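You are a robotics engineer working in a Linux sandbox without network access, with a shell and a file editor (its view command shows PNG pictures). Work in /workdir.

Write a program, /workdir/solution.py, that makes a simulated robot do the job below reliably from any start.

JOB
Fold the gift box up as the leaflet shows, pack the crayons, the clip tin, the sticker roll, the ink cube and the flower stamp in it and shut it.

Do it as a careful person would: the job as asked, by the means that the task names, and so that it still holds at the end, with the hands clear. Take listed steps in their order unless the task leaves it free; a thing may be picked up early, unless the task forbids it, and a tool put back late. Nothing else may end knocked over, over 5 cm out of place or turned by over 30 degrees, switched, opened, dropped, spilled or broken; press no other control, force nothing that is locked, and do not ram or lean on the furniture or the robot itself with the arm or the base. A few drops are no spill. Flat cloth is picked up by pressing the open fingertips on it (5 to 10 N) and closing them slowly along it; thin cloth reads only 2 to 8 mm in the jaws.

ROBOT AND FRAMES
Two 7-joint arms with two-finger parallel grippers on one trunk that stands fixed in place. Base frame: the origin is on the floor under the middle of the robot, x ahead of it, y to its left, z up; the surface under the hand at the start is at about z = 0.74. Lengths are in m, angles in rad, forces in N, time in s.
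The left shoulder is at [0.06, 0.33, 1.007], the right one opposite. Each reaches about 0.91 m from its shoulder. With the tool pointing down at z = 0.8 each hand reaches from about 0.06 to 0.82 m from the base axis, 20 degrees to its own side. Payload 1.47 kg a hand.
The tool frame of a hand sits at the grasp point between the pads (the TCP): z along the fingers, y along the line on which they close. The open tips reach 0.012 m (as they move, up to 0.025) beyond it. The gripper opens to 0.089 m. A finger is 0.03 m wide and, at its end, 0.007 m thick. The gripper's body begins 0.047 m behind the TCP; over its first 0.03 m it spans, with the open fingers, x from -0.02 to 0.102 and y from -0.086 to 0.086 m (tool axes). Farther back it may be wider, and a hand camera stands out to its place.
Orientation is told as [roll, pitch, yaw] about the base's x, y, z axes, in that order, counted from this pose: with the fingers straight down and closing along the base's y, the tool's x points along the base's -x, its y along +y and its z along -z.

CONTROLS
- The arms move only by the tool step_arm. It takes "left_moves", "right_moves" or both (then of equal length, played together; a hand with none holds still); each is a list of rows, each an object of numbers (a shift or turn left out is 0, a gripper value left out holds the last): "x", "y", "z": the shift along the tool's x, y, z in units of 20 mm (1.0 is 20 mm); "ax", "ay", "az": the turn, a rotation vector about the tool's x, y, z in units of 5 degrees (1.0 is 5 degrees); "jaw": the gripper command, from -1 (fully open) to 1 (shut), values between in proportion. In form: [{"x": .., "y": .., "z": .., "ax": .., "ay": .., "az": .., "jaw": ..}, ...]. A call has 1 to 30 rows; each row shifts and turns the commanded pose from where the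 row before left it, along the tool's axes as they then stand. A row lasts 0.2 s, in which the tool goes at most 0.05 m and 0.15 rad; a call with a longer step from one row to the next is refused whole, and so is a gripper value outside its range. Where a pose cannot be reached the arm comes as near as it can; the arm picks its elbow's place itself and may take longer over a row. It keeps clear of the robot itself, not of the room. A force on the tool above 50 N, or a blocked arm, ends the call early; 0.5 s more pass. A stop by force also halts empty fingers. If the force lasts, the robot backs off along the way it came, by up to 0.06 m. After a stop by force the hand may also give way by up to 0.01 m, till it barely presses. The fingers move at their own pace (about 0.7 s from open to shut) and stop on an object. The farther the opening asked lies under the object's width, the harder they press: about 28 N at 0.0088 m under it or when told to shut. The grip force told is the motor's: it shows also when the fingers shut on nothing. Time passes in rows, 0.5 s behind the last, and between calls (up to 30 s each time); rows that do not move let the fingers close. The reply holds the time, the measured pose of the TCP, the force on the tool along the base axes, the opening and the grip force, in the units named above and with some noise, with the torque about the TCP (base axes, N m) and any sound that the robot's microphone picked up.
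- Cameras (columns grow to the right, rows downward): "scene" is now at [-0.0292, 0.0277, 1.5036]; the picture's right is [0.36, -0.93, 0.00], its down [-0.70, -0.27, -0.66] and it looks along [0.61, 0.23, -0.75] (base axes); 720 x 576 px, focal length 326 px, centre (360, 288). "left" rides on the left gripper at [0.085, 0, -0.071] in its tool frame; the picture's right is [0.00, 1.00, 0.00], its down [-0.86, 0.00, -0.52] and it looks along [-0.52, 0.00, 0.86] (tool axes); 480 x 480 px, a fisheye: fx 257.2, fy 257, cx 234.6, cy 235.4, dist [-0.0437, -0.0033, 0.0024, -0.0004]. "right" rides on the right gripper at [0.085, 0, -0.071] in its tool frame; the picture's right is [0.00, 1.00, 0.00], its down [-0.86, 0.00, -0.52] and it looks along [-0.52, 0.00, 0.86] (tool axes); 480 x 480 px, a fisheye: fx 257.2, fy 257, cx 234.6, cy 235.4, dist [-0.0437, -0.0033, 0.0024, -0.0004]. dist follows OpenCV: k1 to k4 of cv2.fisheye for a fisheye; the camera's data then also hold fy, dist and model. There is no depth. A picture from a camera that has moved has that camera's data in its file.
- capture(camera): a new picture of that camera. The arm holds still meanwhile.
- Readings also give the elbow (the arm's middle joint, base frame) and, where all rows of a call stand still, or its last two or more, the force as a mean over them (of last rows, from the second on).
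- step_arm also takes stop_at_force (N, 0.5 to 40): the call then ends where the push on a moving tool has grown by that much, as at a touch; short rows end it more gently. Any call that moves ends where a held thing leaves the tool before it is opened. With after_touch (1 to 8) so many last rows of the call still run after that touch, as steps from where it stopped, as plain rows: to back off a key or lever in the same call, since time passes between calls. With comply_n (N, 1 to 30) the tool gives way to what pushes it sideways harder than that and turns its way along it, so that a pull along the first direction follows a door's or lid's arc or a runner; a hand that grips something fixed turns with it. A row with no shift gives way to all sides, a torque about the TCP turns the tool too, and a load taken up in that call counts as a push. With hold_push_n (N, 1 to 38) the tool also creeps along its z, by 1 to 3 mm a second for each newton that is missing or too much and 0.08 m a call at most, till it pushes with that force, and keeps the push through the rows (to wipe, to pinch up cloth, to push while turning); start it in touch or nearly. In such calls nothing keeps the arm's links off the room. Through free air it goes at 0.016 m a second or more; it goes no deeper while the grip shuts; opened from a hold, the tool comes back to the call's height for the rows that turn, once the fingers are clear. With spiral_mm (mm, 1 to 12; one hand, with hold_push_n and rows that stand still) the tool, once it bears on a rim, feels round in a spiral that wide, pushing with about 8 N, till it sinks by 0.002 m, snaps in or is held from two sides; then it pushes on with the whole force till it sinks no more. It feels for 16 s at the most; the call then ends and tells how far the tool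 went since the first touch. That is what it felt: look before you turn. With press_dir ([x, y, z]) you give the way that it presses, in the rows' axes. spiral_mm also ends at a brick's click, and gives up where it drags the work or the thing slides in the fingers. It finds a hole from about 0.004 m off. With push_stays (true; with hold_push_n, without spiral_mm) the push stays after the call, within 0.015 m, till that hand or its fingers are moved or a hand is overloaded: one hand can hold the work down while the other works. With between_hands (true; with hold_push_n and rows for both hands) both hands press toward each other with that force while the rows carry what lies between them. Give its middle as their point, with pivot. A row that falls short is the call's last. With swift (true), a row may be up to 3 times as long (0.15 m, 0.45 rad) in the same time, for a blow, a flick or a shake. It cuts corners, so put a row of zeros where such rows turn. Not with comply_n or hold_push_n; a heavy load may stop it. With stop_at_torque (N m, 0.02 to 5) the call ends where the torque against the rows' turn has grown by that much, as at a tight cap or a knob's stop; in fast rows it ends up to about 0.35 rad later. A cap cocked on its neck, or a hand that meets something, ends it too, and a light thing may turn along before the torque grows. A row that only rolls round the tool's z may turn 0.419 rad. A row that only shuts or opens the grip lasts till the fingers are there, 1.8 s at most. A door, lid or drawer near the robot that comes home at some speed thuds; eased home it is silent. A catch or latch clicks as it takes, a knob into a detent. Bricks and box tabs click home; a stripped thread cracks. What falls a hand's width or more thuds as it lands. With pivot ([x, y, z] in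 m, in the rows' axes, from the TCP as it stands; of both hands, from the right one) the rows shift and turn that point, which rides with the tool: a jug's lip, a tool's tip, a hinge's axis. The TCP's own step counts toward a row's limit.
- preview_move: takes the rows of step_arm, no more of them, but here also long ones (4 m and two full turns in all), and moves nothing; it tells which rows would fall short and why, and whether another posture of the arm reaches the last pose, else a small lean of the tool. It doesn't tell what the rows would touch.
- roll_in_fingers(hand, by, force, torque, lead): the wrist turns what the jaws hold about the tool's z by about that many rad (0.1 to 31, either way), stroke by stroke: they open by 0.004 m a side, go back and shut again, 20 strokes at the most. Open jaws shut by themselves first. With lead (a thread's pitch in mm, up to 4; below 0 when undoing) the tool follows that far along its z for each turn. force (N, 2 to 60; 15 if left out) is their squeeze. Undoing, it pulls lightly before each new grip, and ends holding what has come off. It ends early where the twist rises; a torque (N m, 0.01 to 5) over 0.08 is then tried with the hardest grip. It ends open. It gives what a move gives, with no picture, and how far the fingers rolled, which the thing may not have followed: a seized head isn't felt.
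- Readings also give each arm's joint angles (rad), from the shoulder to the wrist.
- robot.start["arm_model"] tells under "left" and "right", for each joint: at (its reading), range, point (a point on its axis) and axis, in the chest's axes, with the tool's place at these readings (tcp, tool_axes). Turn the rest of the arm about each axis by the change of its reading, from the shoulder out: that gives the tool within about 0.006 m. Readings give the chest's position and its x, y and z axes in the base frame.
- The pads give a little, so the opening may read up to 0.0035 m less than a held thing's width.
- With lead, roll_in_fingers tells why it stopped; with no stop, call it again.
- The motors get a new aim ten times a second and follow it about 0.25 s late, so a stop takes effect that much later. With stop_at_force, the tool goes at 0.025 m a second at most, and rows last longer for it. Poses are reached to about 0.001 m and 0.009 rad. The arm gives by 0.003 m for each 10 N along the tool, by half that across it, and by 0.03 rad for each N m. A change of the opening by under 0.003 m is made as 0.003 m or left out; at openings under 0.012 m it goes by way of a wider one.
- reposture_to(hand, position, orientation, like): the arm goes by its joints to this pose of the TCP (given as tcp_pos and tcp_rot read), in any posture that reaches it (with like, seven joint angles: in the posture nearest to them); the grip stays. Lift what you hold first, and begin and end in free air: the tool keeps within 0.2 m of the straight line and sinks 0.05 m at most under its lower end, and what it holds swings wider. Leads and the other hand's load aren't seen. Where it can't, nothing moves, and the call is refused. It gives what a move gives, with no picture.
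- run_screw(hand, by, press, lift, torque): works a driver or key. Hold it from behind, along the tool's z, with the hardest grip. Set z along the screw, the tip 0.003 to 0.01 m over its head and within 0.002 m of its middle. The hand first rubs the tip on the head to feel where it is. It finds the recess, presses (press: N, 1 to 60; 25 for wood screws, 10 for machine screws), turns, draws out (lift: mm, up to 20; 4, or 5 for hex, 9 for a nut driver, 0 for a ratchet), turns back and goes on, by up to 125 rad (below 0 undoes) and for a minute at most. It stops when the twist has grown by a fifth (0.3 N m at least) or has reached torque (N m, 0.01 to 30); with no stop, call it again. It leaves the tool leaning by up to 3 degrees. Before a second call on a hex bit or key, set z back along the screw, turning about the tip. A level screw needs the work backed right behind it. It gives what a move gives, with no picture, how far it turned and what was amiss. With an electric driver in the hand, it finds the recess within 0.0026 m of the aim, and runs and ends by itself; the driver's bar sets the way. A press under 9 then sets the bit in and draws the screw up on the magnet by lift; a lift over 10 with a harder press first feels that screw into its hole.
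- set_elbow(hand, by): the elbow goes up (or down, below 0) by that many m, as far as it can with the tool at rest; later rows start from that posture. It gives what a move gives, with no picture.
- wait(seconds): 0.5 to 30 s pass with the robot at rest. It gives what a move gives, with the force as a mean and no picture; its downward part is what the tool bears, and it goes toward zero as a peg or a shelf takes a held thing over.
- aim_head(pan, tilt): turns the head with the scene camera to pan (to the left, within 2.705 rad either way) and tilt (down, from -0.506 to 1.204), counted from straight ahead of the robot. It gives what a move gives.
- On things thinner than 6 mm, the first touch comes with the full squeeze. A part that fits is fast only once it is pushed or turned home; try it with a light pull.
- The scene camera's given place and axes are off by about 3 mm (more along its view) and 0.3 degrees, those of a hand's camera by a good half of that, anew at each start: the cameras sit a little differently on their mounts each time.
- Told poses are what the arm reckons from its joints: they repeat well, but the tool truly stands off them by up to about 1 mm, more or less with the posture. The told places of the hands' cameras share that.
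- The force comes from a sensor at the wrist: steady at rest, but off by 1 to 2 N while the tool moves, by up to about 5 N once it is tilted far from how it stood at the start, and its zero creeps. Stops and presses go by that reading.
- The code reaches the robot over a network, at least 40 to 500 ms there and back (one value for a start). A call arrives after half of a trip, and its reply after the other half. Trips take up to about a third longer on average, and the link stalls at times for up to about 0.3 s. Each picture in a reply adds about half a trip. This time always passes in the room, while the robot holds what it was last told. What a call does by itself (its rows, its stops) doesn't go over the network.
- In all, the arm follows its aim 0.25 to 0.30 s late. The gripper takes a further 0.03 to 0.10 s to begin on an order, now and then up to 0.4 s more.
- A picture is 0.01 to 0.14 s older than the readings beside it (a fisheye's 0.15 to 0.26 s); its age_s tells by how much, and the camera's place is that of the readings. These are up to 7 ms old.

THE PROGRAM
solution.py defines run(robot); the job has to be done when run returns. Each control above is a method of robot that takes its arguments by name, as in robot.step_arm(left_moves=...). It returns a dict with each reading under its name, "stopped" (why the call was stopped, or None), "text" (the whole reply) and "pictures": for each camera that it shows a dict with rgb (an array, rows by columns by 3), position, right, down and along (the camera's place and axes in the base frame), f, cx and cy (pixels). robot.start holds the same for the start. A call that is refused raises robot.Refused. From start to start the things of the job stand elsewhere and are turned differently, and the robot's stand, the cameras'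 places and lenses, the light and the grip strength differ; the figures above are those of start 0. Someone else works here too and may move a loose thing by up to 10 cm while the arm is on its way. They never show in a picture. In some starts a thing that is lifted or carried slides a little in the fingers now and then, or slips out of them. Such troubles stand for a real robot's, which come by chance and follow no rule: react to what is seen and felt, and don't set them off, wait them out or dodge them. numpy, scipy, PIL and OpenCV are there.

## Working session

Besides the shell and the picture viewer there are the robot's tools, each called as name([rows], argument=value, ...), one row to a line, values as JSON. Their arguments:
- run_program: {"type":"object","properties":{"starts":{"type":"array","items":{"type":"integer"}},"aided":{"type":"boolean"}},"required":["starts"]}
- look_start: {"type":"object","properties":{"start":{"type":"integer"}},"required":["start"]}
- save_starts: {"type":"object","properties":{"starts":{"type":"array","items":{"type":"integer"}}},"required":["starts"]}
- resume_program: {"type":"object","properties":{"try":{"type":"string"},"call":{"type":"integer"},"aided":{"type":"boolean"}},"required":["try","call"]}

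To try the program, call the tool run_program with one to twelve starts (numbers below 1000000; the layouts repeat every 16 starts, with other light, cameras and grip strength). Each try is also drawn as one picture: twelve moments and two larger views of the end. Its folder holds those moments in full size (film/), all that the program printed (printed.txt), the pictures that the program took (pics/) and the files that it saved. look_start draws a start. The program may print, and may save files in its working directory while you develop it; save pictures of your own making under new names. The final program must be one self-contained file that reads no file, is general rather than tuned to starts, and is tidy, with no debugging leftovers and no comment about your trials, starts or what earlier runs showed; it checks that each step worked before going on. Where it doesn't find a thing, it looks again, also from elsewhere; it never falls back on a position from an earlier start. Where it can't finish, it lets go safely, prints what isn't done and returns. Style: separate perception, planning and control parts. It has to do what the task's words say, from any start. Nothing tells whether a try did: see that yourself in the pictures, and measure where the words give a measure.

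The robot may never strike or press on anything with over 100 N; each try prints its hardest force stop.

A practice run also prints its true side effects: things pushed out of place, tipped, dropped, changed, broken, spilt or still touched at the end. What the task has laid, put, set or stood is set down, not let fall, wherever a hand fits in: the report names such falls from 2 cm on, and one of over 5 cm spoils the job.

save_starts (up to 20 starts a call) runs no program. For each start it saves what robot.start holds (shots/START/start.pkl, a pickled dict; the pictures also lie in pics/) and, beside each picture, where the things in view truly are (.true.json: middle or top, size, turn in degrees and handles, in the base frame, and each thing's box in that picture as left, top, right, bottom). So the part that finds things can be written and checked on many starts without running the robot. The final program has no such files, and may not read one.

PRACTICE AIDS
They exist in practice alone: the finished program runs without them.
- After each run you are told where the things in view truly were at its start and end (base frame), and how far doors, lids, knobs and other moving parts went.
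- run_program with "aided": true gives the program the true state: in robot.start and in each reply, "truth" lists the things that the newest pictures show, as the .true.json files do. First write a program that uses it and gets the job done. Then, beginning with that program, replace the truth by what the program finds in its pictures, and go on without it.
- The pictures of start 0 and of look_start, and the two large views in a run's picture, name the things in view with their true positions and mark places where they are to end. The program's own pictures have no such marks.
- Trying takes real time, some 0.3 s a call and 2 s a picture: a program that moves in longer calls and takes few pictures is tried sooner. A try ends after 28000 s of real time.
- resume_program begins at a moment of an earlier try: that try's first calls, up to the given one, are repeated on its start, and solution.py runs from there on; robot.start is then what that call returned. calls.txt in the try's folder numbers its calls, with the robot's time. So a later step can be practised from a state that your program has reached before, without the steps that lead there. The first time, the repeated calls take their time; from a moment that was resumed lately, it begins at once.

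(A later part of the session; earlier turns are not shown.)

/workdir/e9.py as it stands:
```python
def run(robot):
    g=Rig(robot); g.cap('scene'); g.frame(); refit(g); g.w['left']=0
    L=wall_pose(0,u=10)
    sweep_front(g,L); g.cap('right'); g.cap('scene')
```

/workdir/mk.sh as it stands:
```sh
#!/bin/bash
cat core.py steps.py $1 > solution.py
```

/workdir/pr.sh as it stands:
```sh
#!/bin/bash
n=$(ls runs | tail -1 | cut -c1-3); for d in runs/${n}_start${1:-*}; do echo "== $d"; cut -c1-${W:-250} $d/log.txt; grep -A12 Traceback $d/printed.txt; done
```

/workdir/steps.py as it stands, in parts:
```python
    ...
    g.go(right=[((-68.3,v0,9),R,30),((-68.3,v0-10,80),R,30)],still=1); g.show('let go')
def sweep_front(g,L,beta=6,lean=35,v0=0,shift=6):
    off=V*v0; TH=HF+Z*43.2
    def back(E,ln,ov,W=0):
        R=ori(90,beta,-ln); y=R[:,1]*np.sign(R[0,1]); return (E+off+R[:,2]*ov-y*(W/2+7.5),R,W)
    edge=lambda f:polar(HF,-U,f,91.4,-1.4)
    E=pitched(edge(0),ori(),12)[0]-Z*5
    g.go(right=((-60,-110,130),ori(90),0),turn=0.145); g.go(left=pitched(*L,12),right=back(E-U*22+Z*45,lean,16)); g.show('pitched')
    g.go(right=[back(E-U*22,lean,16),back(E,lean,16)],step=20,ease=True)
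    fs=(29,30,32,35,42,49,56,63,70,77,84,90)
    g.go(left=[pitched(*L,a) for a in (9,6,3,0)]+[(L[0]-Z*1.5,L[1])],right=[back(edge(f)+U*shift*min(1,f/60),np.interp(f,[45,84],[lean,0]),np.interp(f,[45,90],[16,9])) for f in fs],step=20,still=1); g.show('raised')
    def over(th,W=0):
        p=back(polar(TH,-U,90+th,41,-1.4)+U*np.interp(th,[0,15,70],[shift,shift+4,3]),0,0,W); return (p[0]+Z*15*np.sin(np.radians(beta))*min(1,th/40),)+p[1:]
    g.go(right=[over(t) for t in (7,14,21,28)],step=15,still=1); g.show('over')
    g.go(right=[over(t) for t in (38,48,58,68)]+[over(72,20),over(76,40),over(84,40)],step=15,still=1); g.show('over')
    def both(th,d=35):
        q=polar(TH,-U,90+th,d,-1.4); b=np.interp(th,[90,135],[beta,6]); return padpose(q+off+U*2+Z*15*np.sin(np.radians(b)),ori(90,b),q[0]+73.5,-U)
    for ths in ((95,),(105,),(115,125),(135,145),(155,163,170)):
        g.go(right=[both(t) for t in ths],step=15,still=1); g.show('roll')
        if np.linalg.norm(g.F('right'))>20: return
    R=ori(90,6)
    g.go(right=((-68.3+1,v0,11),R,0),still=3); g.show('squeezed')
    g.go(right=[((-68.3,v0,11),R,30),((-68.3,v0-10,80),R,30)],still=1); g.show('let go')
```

resume_program(try="025_start13", call=58, aided=true)

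```text
start 13: the program crashed; ended at 165 s after 4 calls; force stops 0; side effects: swap left side is still touched; picture: runs/027_start13/film.png
truly, at the start (base frame, m): gift box middle [0.464, 0.218, 0.741], turned -97.0 degrees; crayons middle [0.618, -0.143, 0.753], turned -122.0 degrees; gift box inside top [0.466, 0.218, 0.743], turned -97.0 degrees; clip tin middle [0.506, -0.033, 0.753], turned -108.0 degrees; sticker roll middle [0.53, -0.148, 0.753], turned -118.0 degrees; ink cube middle [0.464, -0.113, 0.753], turned -124.0 degrees; flower stamp middle [0.572, -0.068, 0.754], turned -110.0 degrees; gift box front wall middle [0.372, 0.229, 0.741], turned to -0.0 degrees (shut 90.0, open 0.0); gift box left side middle [0.477, 0.331, 0.741], turned to 0.0 degrees (shut 90.0, open 0.0); gift box wall top middle [0.347, 0.232, 0.741], turned to -0.0 degrees (shut 90.0, open 0.0); gift box back wall middle [0.557, 0.208, 0.741], turned to -0.0 degrees (shut 90.0, open 0.0); gift box inner wall middle [0.323, 0.234, 0.741], turned to 0.0 degrees (shut 90.0, open 0.0); gift box left front ear middle [0.382, 0.341, 0.741], turned to -0.0 degrees (shut 90.0, open 0.0); gift box right side middle [0.451, 0.106, 0.741], turned to 0.0 degrees (shut 90.0, open 0.0); gift box left back ear middle [0.569, 0.32, 0.741], turned to 0.0 degrees (shut 90.0, open 0.0); gift box right front ear middle [0.357, 0.117, 0.741], turned to -0.0 degrees (shut 90.0, open 0.0)
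truly, at the end (base frame, m): gift box middle [0.437, 0.201, 0.758], turned -93.0 degrees; crayons middle [0.618, -0.143, 0.753], turned -122.0 degrees; gift box inside top [0.438, 0.201, 0.759], turned -93.0 degrees; clip tin middle [0.506, -0.033, 0.753], turned -108.0 degrees; sticker roll middle [0.53, -0.148, 0.753], turned -118.0 degrees; ink cube middle [0.464, -0.113, 0.753], turned -124.0 degrees; flower stamp middle [0.572, -0.068, 0.754], turned -110.0 degrees; gift box left side middle [0.445, 0.292, 0.779], turned to 89.8 degrees (shut 90.0, open 0.0); gift box left back ear middle [0.511, 0.265, 0.765], turned to 89.7 degrees (shut 90.0, open 0.0); gift box inner wall middle [0.297, 0.207, 0.787], turned to -0.0 degrees (shut 90.0, open 0.0); gift box left front ear middle [0.374, 0.268, 0.793], turned to 83.6 degrees (shut 90.0, open 0.0); gift box wall top middle [0.321, 0.206, 0.782], turned to -0.0 degrees (shut 90.0, open 0.0); gift box front wall middle [0.345, 0.205, 0.777], turned to 0.4 degrees (shut 90.0, open 0.0); gift box back wall middle [0.528, 0.197, 0.742], turned to 9.4 degrees (shut 90.0, open 0.0); gift box right front ear middle [0.369, 0.136, 0.796], turned to 83.6 degrees (shut 90.0, open 0.0); gift box left lid wing middle [0.623, 0.296, 0.742], turned to 0.0 degrees (shut 90.0, open 0.0)
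truly, parts that move: gift box front wall turns from 90 (shut) to 0 (open) degrees: -0 at the start, -0 to 0.4 on the way, 0.4 at the end; gift box left side turns from 90 (shut) to 0 (open) degrees: 0 at the start, 0 to 89.8 on the way, 89.8 at the end; gift box wall top turns from 90 (shut) to 0 (open) degrees: -0 at the start, -0 to -0 on the way, -0 at the end; gift box back wall turns from 90 (shut) to 0 (open) degrees: -0 at the start, -0 to 9.5 on the way, 9.4 at the end; gift box inner wall turns from 90 (shut) to 0 (open) degrees: 0 at the start, 0 to 0 on the way, -0 at the end; gift box left front ear turns from 90 (shut) to 0 (open) degrees: -0 at the start, -0 to 83.7 on the way, 83.6 at the end; gift box right side turns from 90 (shut) to 0 (open) degrees: 0 at the start, 0 to 82.9 on the way, 82.9 at the end; gift box left back ear turns from 90 (shut) to 0 (open) degrees: 0 at the start, 0 to 89.8 on the way, 89.7 at the end
Traceback (most recent call last):
  File "solution.py", line 320, in run
    sweep_front(g,L); g.cap('right'); g.cap('scene')
    ~~~~~~~~~~~^^^^^
  File "solution.py", line 301, in sweep_front
    g.go(right=((-60,-110,130),ori(90),0),turn=0.145); g.go(left=pitched(*L,12),right=back(E-U*22+Z*45,lean,16)); g.show('pitched')
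                                                       ~~~~^^^^^^^^^^^^^^^^^^^^^^^^^^^^^^^^^^^^^^^^^^^^^^^^^^^^^
  File "solution.py", line 97, in go
    if 'out of reach' in r['text'] and s.strict: raise RuntimeError('reach')
                                                 ^^^^^^^^^^^^^^^^^^^^^^^^^^^
RuntimeError: reach
```

```bash
cd /workdir; ./pr.sh
```

```text
== runs/027_start13
#1  | SL=90 SR=83 eLB=90 eLF=84 eRB=87 box 434,202,2 y-3 t0
   !! 4 left off by 0.6 ["right hand out of reach, approached as far as the arm can: row 5 (row 5: the arm would meet the robot's body; short by 0.009 m and 0.035 rad)"]
   !! 4 right off by 9.2 ["right hand out of reach, approached as far as the arm can: row 5 (row 5: the arm would meet the robot's body; short by 0.009 m and 0.035 rad)"]
Traceback (most recent call last):
  File "solution.py", line 320, in run
    sweep_front(g,L); g.cap('right'); g.cap('scene')
    ~~~~~~~~~~~^^^^^
  File "solution.py", line 301, in sweep_front
    g.go(right=((-60,-110,130),ori(90),0),turn=0.145); g.go(left=pitched(*L,12),right=back(E-U*22+Z*45,lean,16)); g.show('pitched')
                                                       ~~~~^^^^^^^^^^^^^^^^^^^^^^^^^^^^^^^^^^^^^^^^^^^^^^^^^^^^^
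  File "solution.py", line 97, in go
    if 'out of reach' in r['text'] and s.strict: raise RuntimeError('reach')
```

```bash
cd /workdir; sed -i 's/def sweep_front(g,L,beta=6,lean=35/def sweep_front(g,L,beta=8,lean=24/' steps.py; ./mk.sh e9.py
```

```text
(no output)
```

resume_program(try="025_start13", call=58, aided=true)

```text
start 13: the program crashed; ended at 172 s after 6 calls; force stops 0; side effects: swap left side is still touched; swap inner is still touched; picture: runs/028_start13/film.png
truly, at the start (base frame, m): gift box middle [0.464, 0.218, 0.741], turned -97.0 degrees; crayons middle [0.618, -0.143, 0.753], turned -122.0 degrees; gift box inside top [0.466, 0.218, 0.743], turned -97.0 degrees; clip tin middle [0.506, -0.033, 0.753], turned -108.0 degrees; sticker roll middle [0.53, -0.148, 0.753], turned -118.0 degrees; ink cube middle [0.464, -0.113, 0.753], turned -124.0 degrees; flower stamp middle [0.572, -0.068, 0.754], turned -110.0 degrees; gift box front wall middle [0.372, 0.229, 0.741], turned to -0.0 degrees (shut 90.0, open 0.0); gift box left side middle [0.477, 0.331, 0.741], turned to 0.0 degrees (shut 90.0, open 0.0); gift box wall top middle [0.347, 0.232, 0.741], turned to -0.0 degrees (shut 90.0, open 0.0); gift box back wall middle [0.557, 0.208, 0.741], turned to -0.0 degrees (shut 90.0, open 0.0); gift box inner wall middle [0.323, 0.234, 0.741], turned to 0.0 degrees (shut 90.0, open 0.0); gift box left front ear middle [0.382, 0.341, 0.741], turned to -0.0 degrees (shut 90.0, open 0.0); gift box right side middle [0.451, 0.106, 0.741], turned to 0.0 degrees (shut 90.0, open 0.0); gift box left back ear middle [0.569, 0.32, 0.741], turned to 0.0 degrees (shut 90.0, open 0.0); gift box right front ear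 middle [0.357, 0.117, 0.741], turned to -0.0 degrees (shut 90.0, open 0.0)
truly, at the end (base frame, m): gift box middle [0.436, 0.201, 0.741], turned -92.0 degrees; gift box inside top [0.437, 0.201, 0.743], turned -92.0 degrees; gift box left side middle [0.439, 0.292, 0.763], turned to 90.1 degrees (shut 90.0, open 0.0); gift box inner wall middle [0.362, 0.204, 0.812], turned to 4.7 degrees (shut 90.0, open 0.0); gift box wall top middle [0.36, 0.204, 0.788], turned to 5.5 degrees (shut 90.0, open 0.0); gift box left back ear middle [0.506, 0.265, 0.763], turned to 89.7 degrees (shut 90.0, open 0.0); gift box front wall middle [0.362, 0.204, 0.763], turned to 84.7 degrees (shut 90.0, open 0.0); gift box left front ear middle [0.37, 0.268, 0.763], turned to 89.3 degrees (shut 90.0, open 0.0); gift box right front ear middle [0.364, 0.136, 0.767], turned to 88.5 degrees (shut 90.0, open 0.0); gift box back wall middle [0.529, 0.197, 0.742], turned to 2.0 degrees (shut 90.0, open 0.0); gift box right side middle [0.432, 0.106, 0.763], turned to 81.8 degrees (shut 90.0, open 0.0); gift box right back ear middle [0.503, 0.128, 0.766], turned to 86.7 degrees (shut 90.0, open 0.0); gift box left lid wing middle [0.623, 0.297, 0.745], turned to 0.0 degrees (shut 90.0, open 0.0); gift box lid middle [0.617, 0.194, 0.745], turned to -0.1 degrees (shut 90.0, open 0.0); gift box right lid wing middle [0.616, 0.091, 0.746], turned to 1.3 degrees (shut 90.0, open 0.0); gift box lid flap middle [0.7, 0.191, 0.748], turned to -0.0 degrees (shut 90.0, open 0.0)
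truly, parts that move: gift box front wall turns from 90 (shut) to 0 (open) degrees: -0 at the start, -0 to 84.7 on the way, 84.7 at the end; gift box left side turns from 90 (shut) to 0 (open) degrees: 0 at the start, 0 to 90.1 on the way, 90.1 at the end; gift box wall top turns from 90 (shut) to 0 (open) degrees: -0 at the start, -0 to 5.5 on the way, 5.5 at the end; gift box back wall turns from 90 (shut) to 0 (open) degrees: -0 at the start, -0 to 8.8 on the way, 2 at the end; gift box inner wall turns from 90 (shut) to 0 (open) degrees: 0 at the start, 0 to 4.7 on the way, 4.7 at the end; gift box left front ear turns from 90 (shut) to 0 (open) degrees: -0 at the start, -0 to 89.3 on the way, 89.3 at the end; gift box right side turns from 90 (shut) to 0 (open) degrees: 0 at the start, 0 to 82.9 on the way, 81.8 at the end; gift box left back ear turns from 90 (shut) to 0 (open) degrees: 0 at the start, 0 to 89.8 on the way, 89.7 at the end
Traceback (most recent call last):
  File "solution.py", line 320, in run
    sweep_front(g,L); g.cap('right'); g.cap('scene')
    ~~~~~~~~~~~^^^^^
  File "solution.py", line 304, in sweep_front
    g.go(left=[pitched(*L,a) for a in (9,6,3,0)]+[(L[0]-Z*1.5,L[1])],right=[back(edge(f)+U*shift*min(1,f/60),np.interp(f,[45,84],[lean,0]),np.interp(f,[45,90],[16,9])) for f in fs],step=20,still=1); g.show('raised')
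    ~~~~^^^^^^^^^^^^^^^^^^^^^^^^^^^^^^^^^^^^^^^^^^^^^^^^^^^^^^^^^^^^^^^^^^^^^^^^^^^^^^^^^^^^^^^^^^^^^^^^^^^^^^^^^^^^^^^^^^^^^^^^^^^^^^^^^^^^^^^^^^^^^^^^^^^^^^^^^^^^^^^^^^^^^^^^^^^^^^^^^^^^^^^^^^^^^
  File "solution.py", line 97, in go
    if 'out of reach' in r['text'] and s.strict: raise RuntimeError('reach')
                                                 ^^^^^^^^^^^^^^^^^^^^^^^^^^^
RuntimeError: reach
```

```bash
cd /workdir; ./pr.sh
```

```text
== runs/028_start13
#1  | SL=90 SR=83 eLB=90 eLF=84 eRB=87 box 434,202,2 y-3 t0
#4 pitched |l 14.7,91.5,28.6 F -0.2,0.3,1.0 o3 |r -179.5,1.8,71.2 F 0.3,0.4,0.0 o0 | B=9 SL=90 eLB=90 eLF=84 eRF=84 box 3,-0,18 y-2 t12
   !! 6 left off by 0.8 ['right hand out of reach, approached as far as the arm can: row 11 (row 11: the arm would meet the other arm; short by 0.003 m and 0.017 rad)']
   !! 6 right off by 11.6 ['right hand out of reach, approached as far as the arm can: row 11 (row 11: the arm would meet the other arm; short by 0.003 m and 0.017 rad)']
Traceback (most recent call last):
  File "solution.py", line 320, in run
    sweep_front(g,L); g.cap('right'); g.cap('scene')
    ~~~~~~~~~~~^^^^^
  File "solution.py", line 304, in sweep_front
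    g.go(left=[pitched(*L,a) for a in (9,6,3,0)]+[(L[0]-Z*1.5,L[1])],right=[back(edge(f)+U*shift*min(1,f/60),np.interp(f,[45,84],[lean,0]),np.interp(f,[45,90],[16,9])) for f in fs],step=20,still=1); g.show('raised')
    ~~~~^^^^^^^^^^^^^^^^^^^^^^^^^^^^^^^^^^^^^^^^^^^^^^^^^^^^^^^^^^^^^^^^^^^^^^^^^^^^^^^^^^^^^^^^^^^^^^^^^^^^^^^^^^^^^^^^^^^^^^^^^^^^^^^^^^^^^^^^^^^^^^^^^^^^^^^^^^^^^^^^^^^^^^^^^^^^^^^^^^^^^^^^^^^^^
  File "solution.py", line 97, in go
    if 'out of reach' in r['text'] and s.strict: raise RuntimeError('reach')
```

```bash
cd /workdir; sed -i 's/def sweep_front(g,L,beta=8,lean=24/def sweep_front(g,L,beta=24,lean=28/; s/\[beta,6\]/[beta,16]/; s/R=ori(90,6)/R=ori(90,16)/' steps.py; sed -i "s/if 'out of reach' in r\['text'\] and s.strict: raise/if 'out of reach' in r['text'] and s.strict: print(r['left_joint angles'],r['right_joint angles']); raise/" core.py; ./mk.sh e9.py
```

```text
(no output)
```

resume_program(try="025_start13", call=58, aided=true)

```text
start 13: the program ran to its end; ended at 196 s after 19 calls; force stops 0; side effects: swap left side is still touched; picture: runs/029_start13/film.png
truly, at the start (base frame, m): gift box middle [0.464, 0.218, 0.741], turned -97.0 degrees; crayons middle [0.618, -0.143, 0.753], turned -122.0 degrees; gift box inside top [0.466, 0.218, 0.743], turned -97.0 degrees; clip tin middle [0.506, -0.033, 0.753], turned -108.0 degrees; sticker roll middle [0.53, -0.148, 0.753], turned -118.0 degrees; ink cube middle [0.464, -0.113, 0.753], turned -124.0 degrees; flower stamp middle [0.572, -0.068, 0.754], turned -110.0 degrees; gift box front wall middle [0.372, 0.229, 0.741], turned to -0.0 degrees (shut 90.0, open 0.0); gift box left side middle [0.477, 0.331, 0.741], turned to 0.0 degrees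 (shut 90.0, open 0.0); gift box wall top middle [0.347, 0.232, 0.741], turned to -0.0 degrees (shut 90.0, open 0.0); gift box back wall middle [0.557, 0.208, 0.741], turned to -0.0 degrees (shut 90.0, open 0.0); gift box inner wall middle [0.323, 0.234, 0.741], turned to 0.0 degrees (shut 90.0, open 0.0); gift box left front ear middle [0.382, 0.341, 0.741], turned to -0.0 degrees (shut 90.0, open 0.0); gift box right side middle [0.451, 0.106, 0.741], turned to 0.0 degrees (shut 90.0, open 0.0); gift box left back ear middle [0.569, 0.32, 0.741], turned to 0.0 degrees (shut 90.0, open 0.0); gift box right front ear middle [0.357, 0.117, 0.741], turned to -0.0 degrees (shut 90.0, open 0.0)
truly, at the end (base frame, m): gift box middle [0.434, 0.201, 0.742], turned -93.0 degrees; gift box inside top [0.436, 0.201, 0.743], turned -93.0 degrees; ink cube middle [0.464, -0.113, 0.753], turned -124.0 degrees; gift box left side middle [0.439, 0.293, 0.763], turned to 89.9 degrees (shut 90.0, open 0.0); gift box inner wall middle [0.355, 0.205, 0.796], turned to 31.5 degrees (shut 90.0, open 0.0); gift box left back ear middle [0.506, 0.265, 0.763], turned to 89.6 degrees (shut 90.0, open 0.0); gift box wall top middle [0.338, 0.206, 0.779], turned to 56.8 degrees (shut 90.0, open 0.0); gift box front wall middle [0.349, 0.205, 0.759], turned to 51.9 degrees (shut 90.0, open 0.0); gift box left front ear middle [0.368, 0.269, 0.763], turned to 87.1 degrees (shut 90.0, open 0.0); gift box right front ear middle [0.36, 0.137, 0.766], turned to 83.8 degrees (shut 90.0, open 0.0); gift box back wall middle [0.527, 0.197, 0.742], turned to 1.1 degrees (shut 90.0, open 0.0); gift box right side middle [0.43, 0.107, 0.763], turned to 83.2 degrees (shut 90.0, open 0.0); gift box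 right back ear middle [0.501, 0.128, 0.766], turned to 86.5 degrees (shut 90.0, open 0.0); gift box left lid wing middle [0.623, 0.296, 0.742], turned to 0.0 degrees (shut 90.0, open 0.0); gift box lid middle [0.615, 0.193, 0.742], turned to -0.9 degrees (shut 90.0, open 0.0); gift box right lid wing middle [0.613, 0.09, 0.743], turned to 1.3 degrees (shut 90.0, open 0.0)
truly, parts that move: gift box front wall turns from 90 (shut) to 0 (open) degrees: -0 at the start, -0 to 91 on the way, 51.9 at the end; gift box left side turns from 90 (shut) to 0 (open) degrees: 0 at the start, 0 to 90.5 on the way, 89.9 at the end; gift box wall top turns from 90 (shut) to 0 (open) degrees: -0 at the start, -0 to 98.5 on the way, 56.8 at the end; gift box back wall turns from 90 (shut) to 0 (open) degrees: -0 at the start, -0 to 9.1 on the way, 1.1 at the end; gift box inner wall turns from 90 (shut) to 0 (open) degrees: 0 at the start, 0 to 60.3 on the way, 31.5 at the end; gift box left front ear turns from 90 (shut) to 0 (open) degrees: -0 at the start, -0 to 98.3 on the way, 87.1 at the end; gift box right side turns from 90 (shut) to 0 (open) degrees: 0 at the start, 0 to 90.5 on the way, 83.2 at the end; gift box left back ear turns from 90 (shut) to 0 (open) degrees: 0 at the start, 0 to 89.8 on the way, 89.6 at the end
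```

```bash
cd /workdir; ./pr.sh | grep -v '^  *[~^]'
```

```text
== runs/029_start13
#1  | SL=90 SR=83 eLB=90 eLF=84 eRB=87 box 434,202,2 y-3 t0
#4 pitched |l 14.9,91.6,28.4 F -0.4,0.3,0.8 o3 |r -179.4,6.5,72.2 F 0.4,0.6,0.0 o0 | B=9 SL=90 eLB=90 eLF=84 eRF=84 box 3,-0,18 y-3 t12
#6 raised |l 10.6,91.7,14.7 F 1.6,-0.2,1.7 o3 |r -74.5,3.9,84.8 F -1.4,0.4,0.1 o0 | B=2 F=91 I=5 SL=90 SR=82 T=7 eLB=90 eLF=90 eRF=91 box 2,-1,1 y-2 t0
#7 over |l 11.6,91.8,14.4 F 4.5,0.1,0.2 o3 |r -56.0,-0.0,84.6 F -4.6,0.1,0.4 o0 | B=2 F=91 I=12 SL=90 SR=82 T=16 eLB=90 eLF=98 eRF=94 box 4,-0,1 y-1 t0
#8 over |l 10.3,91.4,14.7 F 0.5,-1.0,5.0 o3 |r -53.1,0.6,60.1 F -0.1,0.8,4.4 o40 | B=2 F=91 I=12 SL=90 SR=84 T=66 eLB=90 eLF=95 eRF=99 box 1,-1,1 y-2 t0
#9 roll |l 10.5,91.5,14.7 F 1.6,-0.9,-0.3 o3 |r -51.9,0.4,52.1 F -0.4,1.3,4.1 o37 | B=2 F=91 I=12 SL=90 SR=87 T=79 eLB=90 eLF=92 eRF=98 box 1,-1,1 y-2 t0
#10 roll |l 10.8,91.8,14.7 F 2.4,-0.3,0.5 o3 |r -52.7,1.0,47.8 F -2.7,-0.5,8.4 o36 | B=2 F=91 I=11 SL=90 SR=89 T=85 eLB=90 eLF=92 eRF=97 box 2,-1,1 y-2 t0
   stopped 11 stopped in row 3 (right hand): the held thing left the tool; the commanded pose is now the measured one
   stopped 12 stopped in row 1 (right hand): the held thing left the tool; the commanded pose is now the measured one
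#13 roll |l 10.4,91.5,14.5 F 1.0,-0.4,2.9 o3 |r -55.9,0.4,32.5 F -0.7,1.9,4.5 o32 | B=2 F=91 I=25 SL=90 SR=90 T=98 eLB=90 eLF=91 eRF=91 box 1,-1,1 y-2 t0
#14 roll |l 10.8,92.4,14.5 F 3.3,1.1,-1.1 o3 |r -59.9,2.4,27.0 F -2.6,-0.4,10.7 o24 | B=2 F=91 I=45 SL=90 SR=90 T=98 eLB=90 eLF=90 eRF=90 box 2,0,1 y-2 t0
#15 roll |l 10.7,92.4,14.5 F 3.1,1.3,-1.4 o3 |r -63.1,2.7,25.0 F -0.5,-2.8,16.4 o19 | B=2 F=89 I=60 SL=90 SR=90 T=97 eLB=90 eLF=90 eRF=90 box 1,0,1 y-2 t0
#16 squeezed |l 10.7,92.5,14.5 F 3.6,1.6,-1.8 o3 |r -63.3,2.7,25.4 F -1.8,-5.8,22.5 o19 | B=2 F=89 I=60 SL=90 SR=90 T=97 eLB=90 eLF=90 eRF=90 box 1,0,1 y-2 t0
#17 let go |l 10.0,91.6,14.6 F 0.4,0.0,0.8 o3 |r -68.9,-10.2,78.4 F 0.1,0.3,0.2 o30 | F=52 I=32 SL=90 SR=83 T=57 eLB=90 eLF=87 eRF=84 box -0,-1,2 y-3 t0
#18  | F=52 I=32 SL=90 SR=83 T=57 eLB=90 eLF=87 eRF=84 box -0,-1,2 y-3 t0
#19  | F=52 I=32 SL=90 SR=83 T=57 eLB=90 eLF=87 eRB=86 eRF=84 box -0,-1,2 y-3 t0
```

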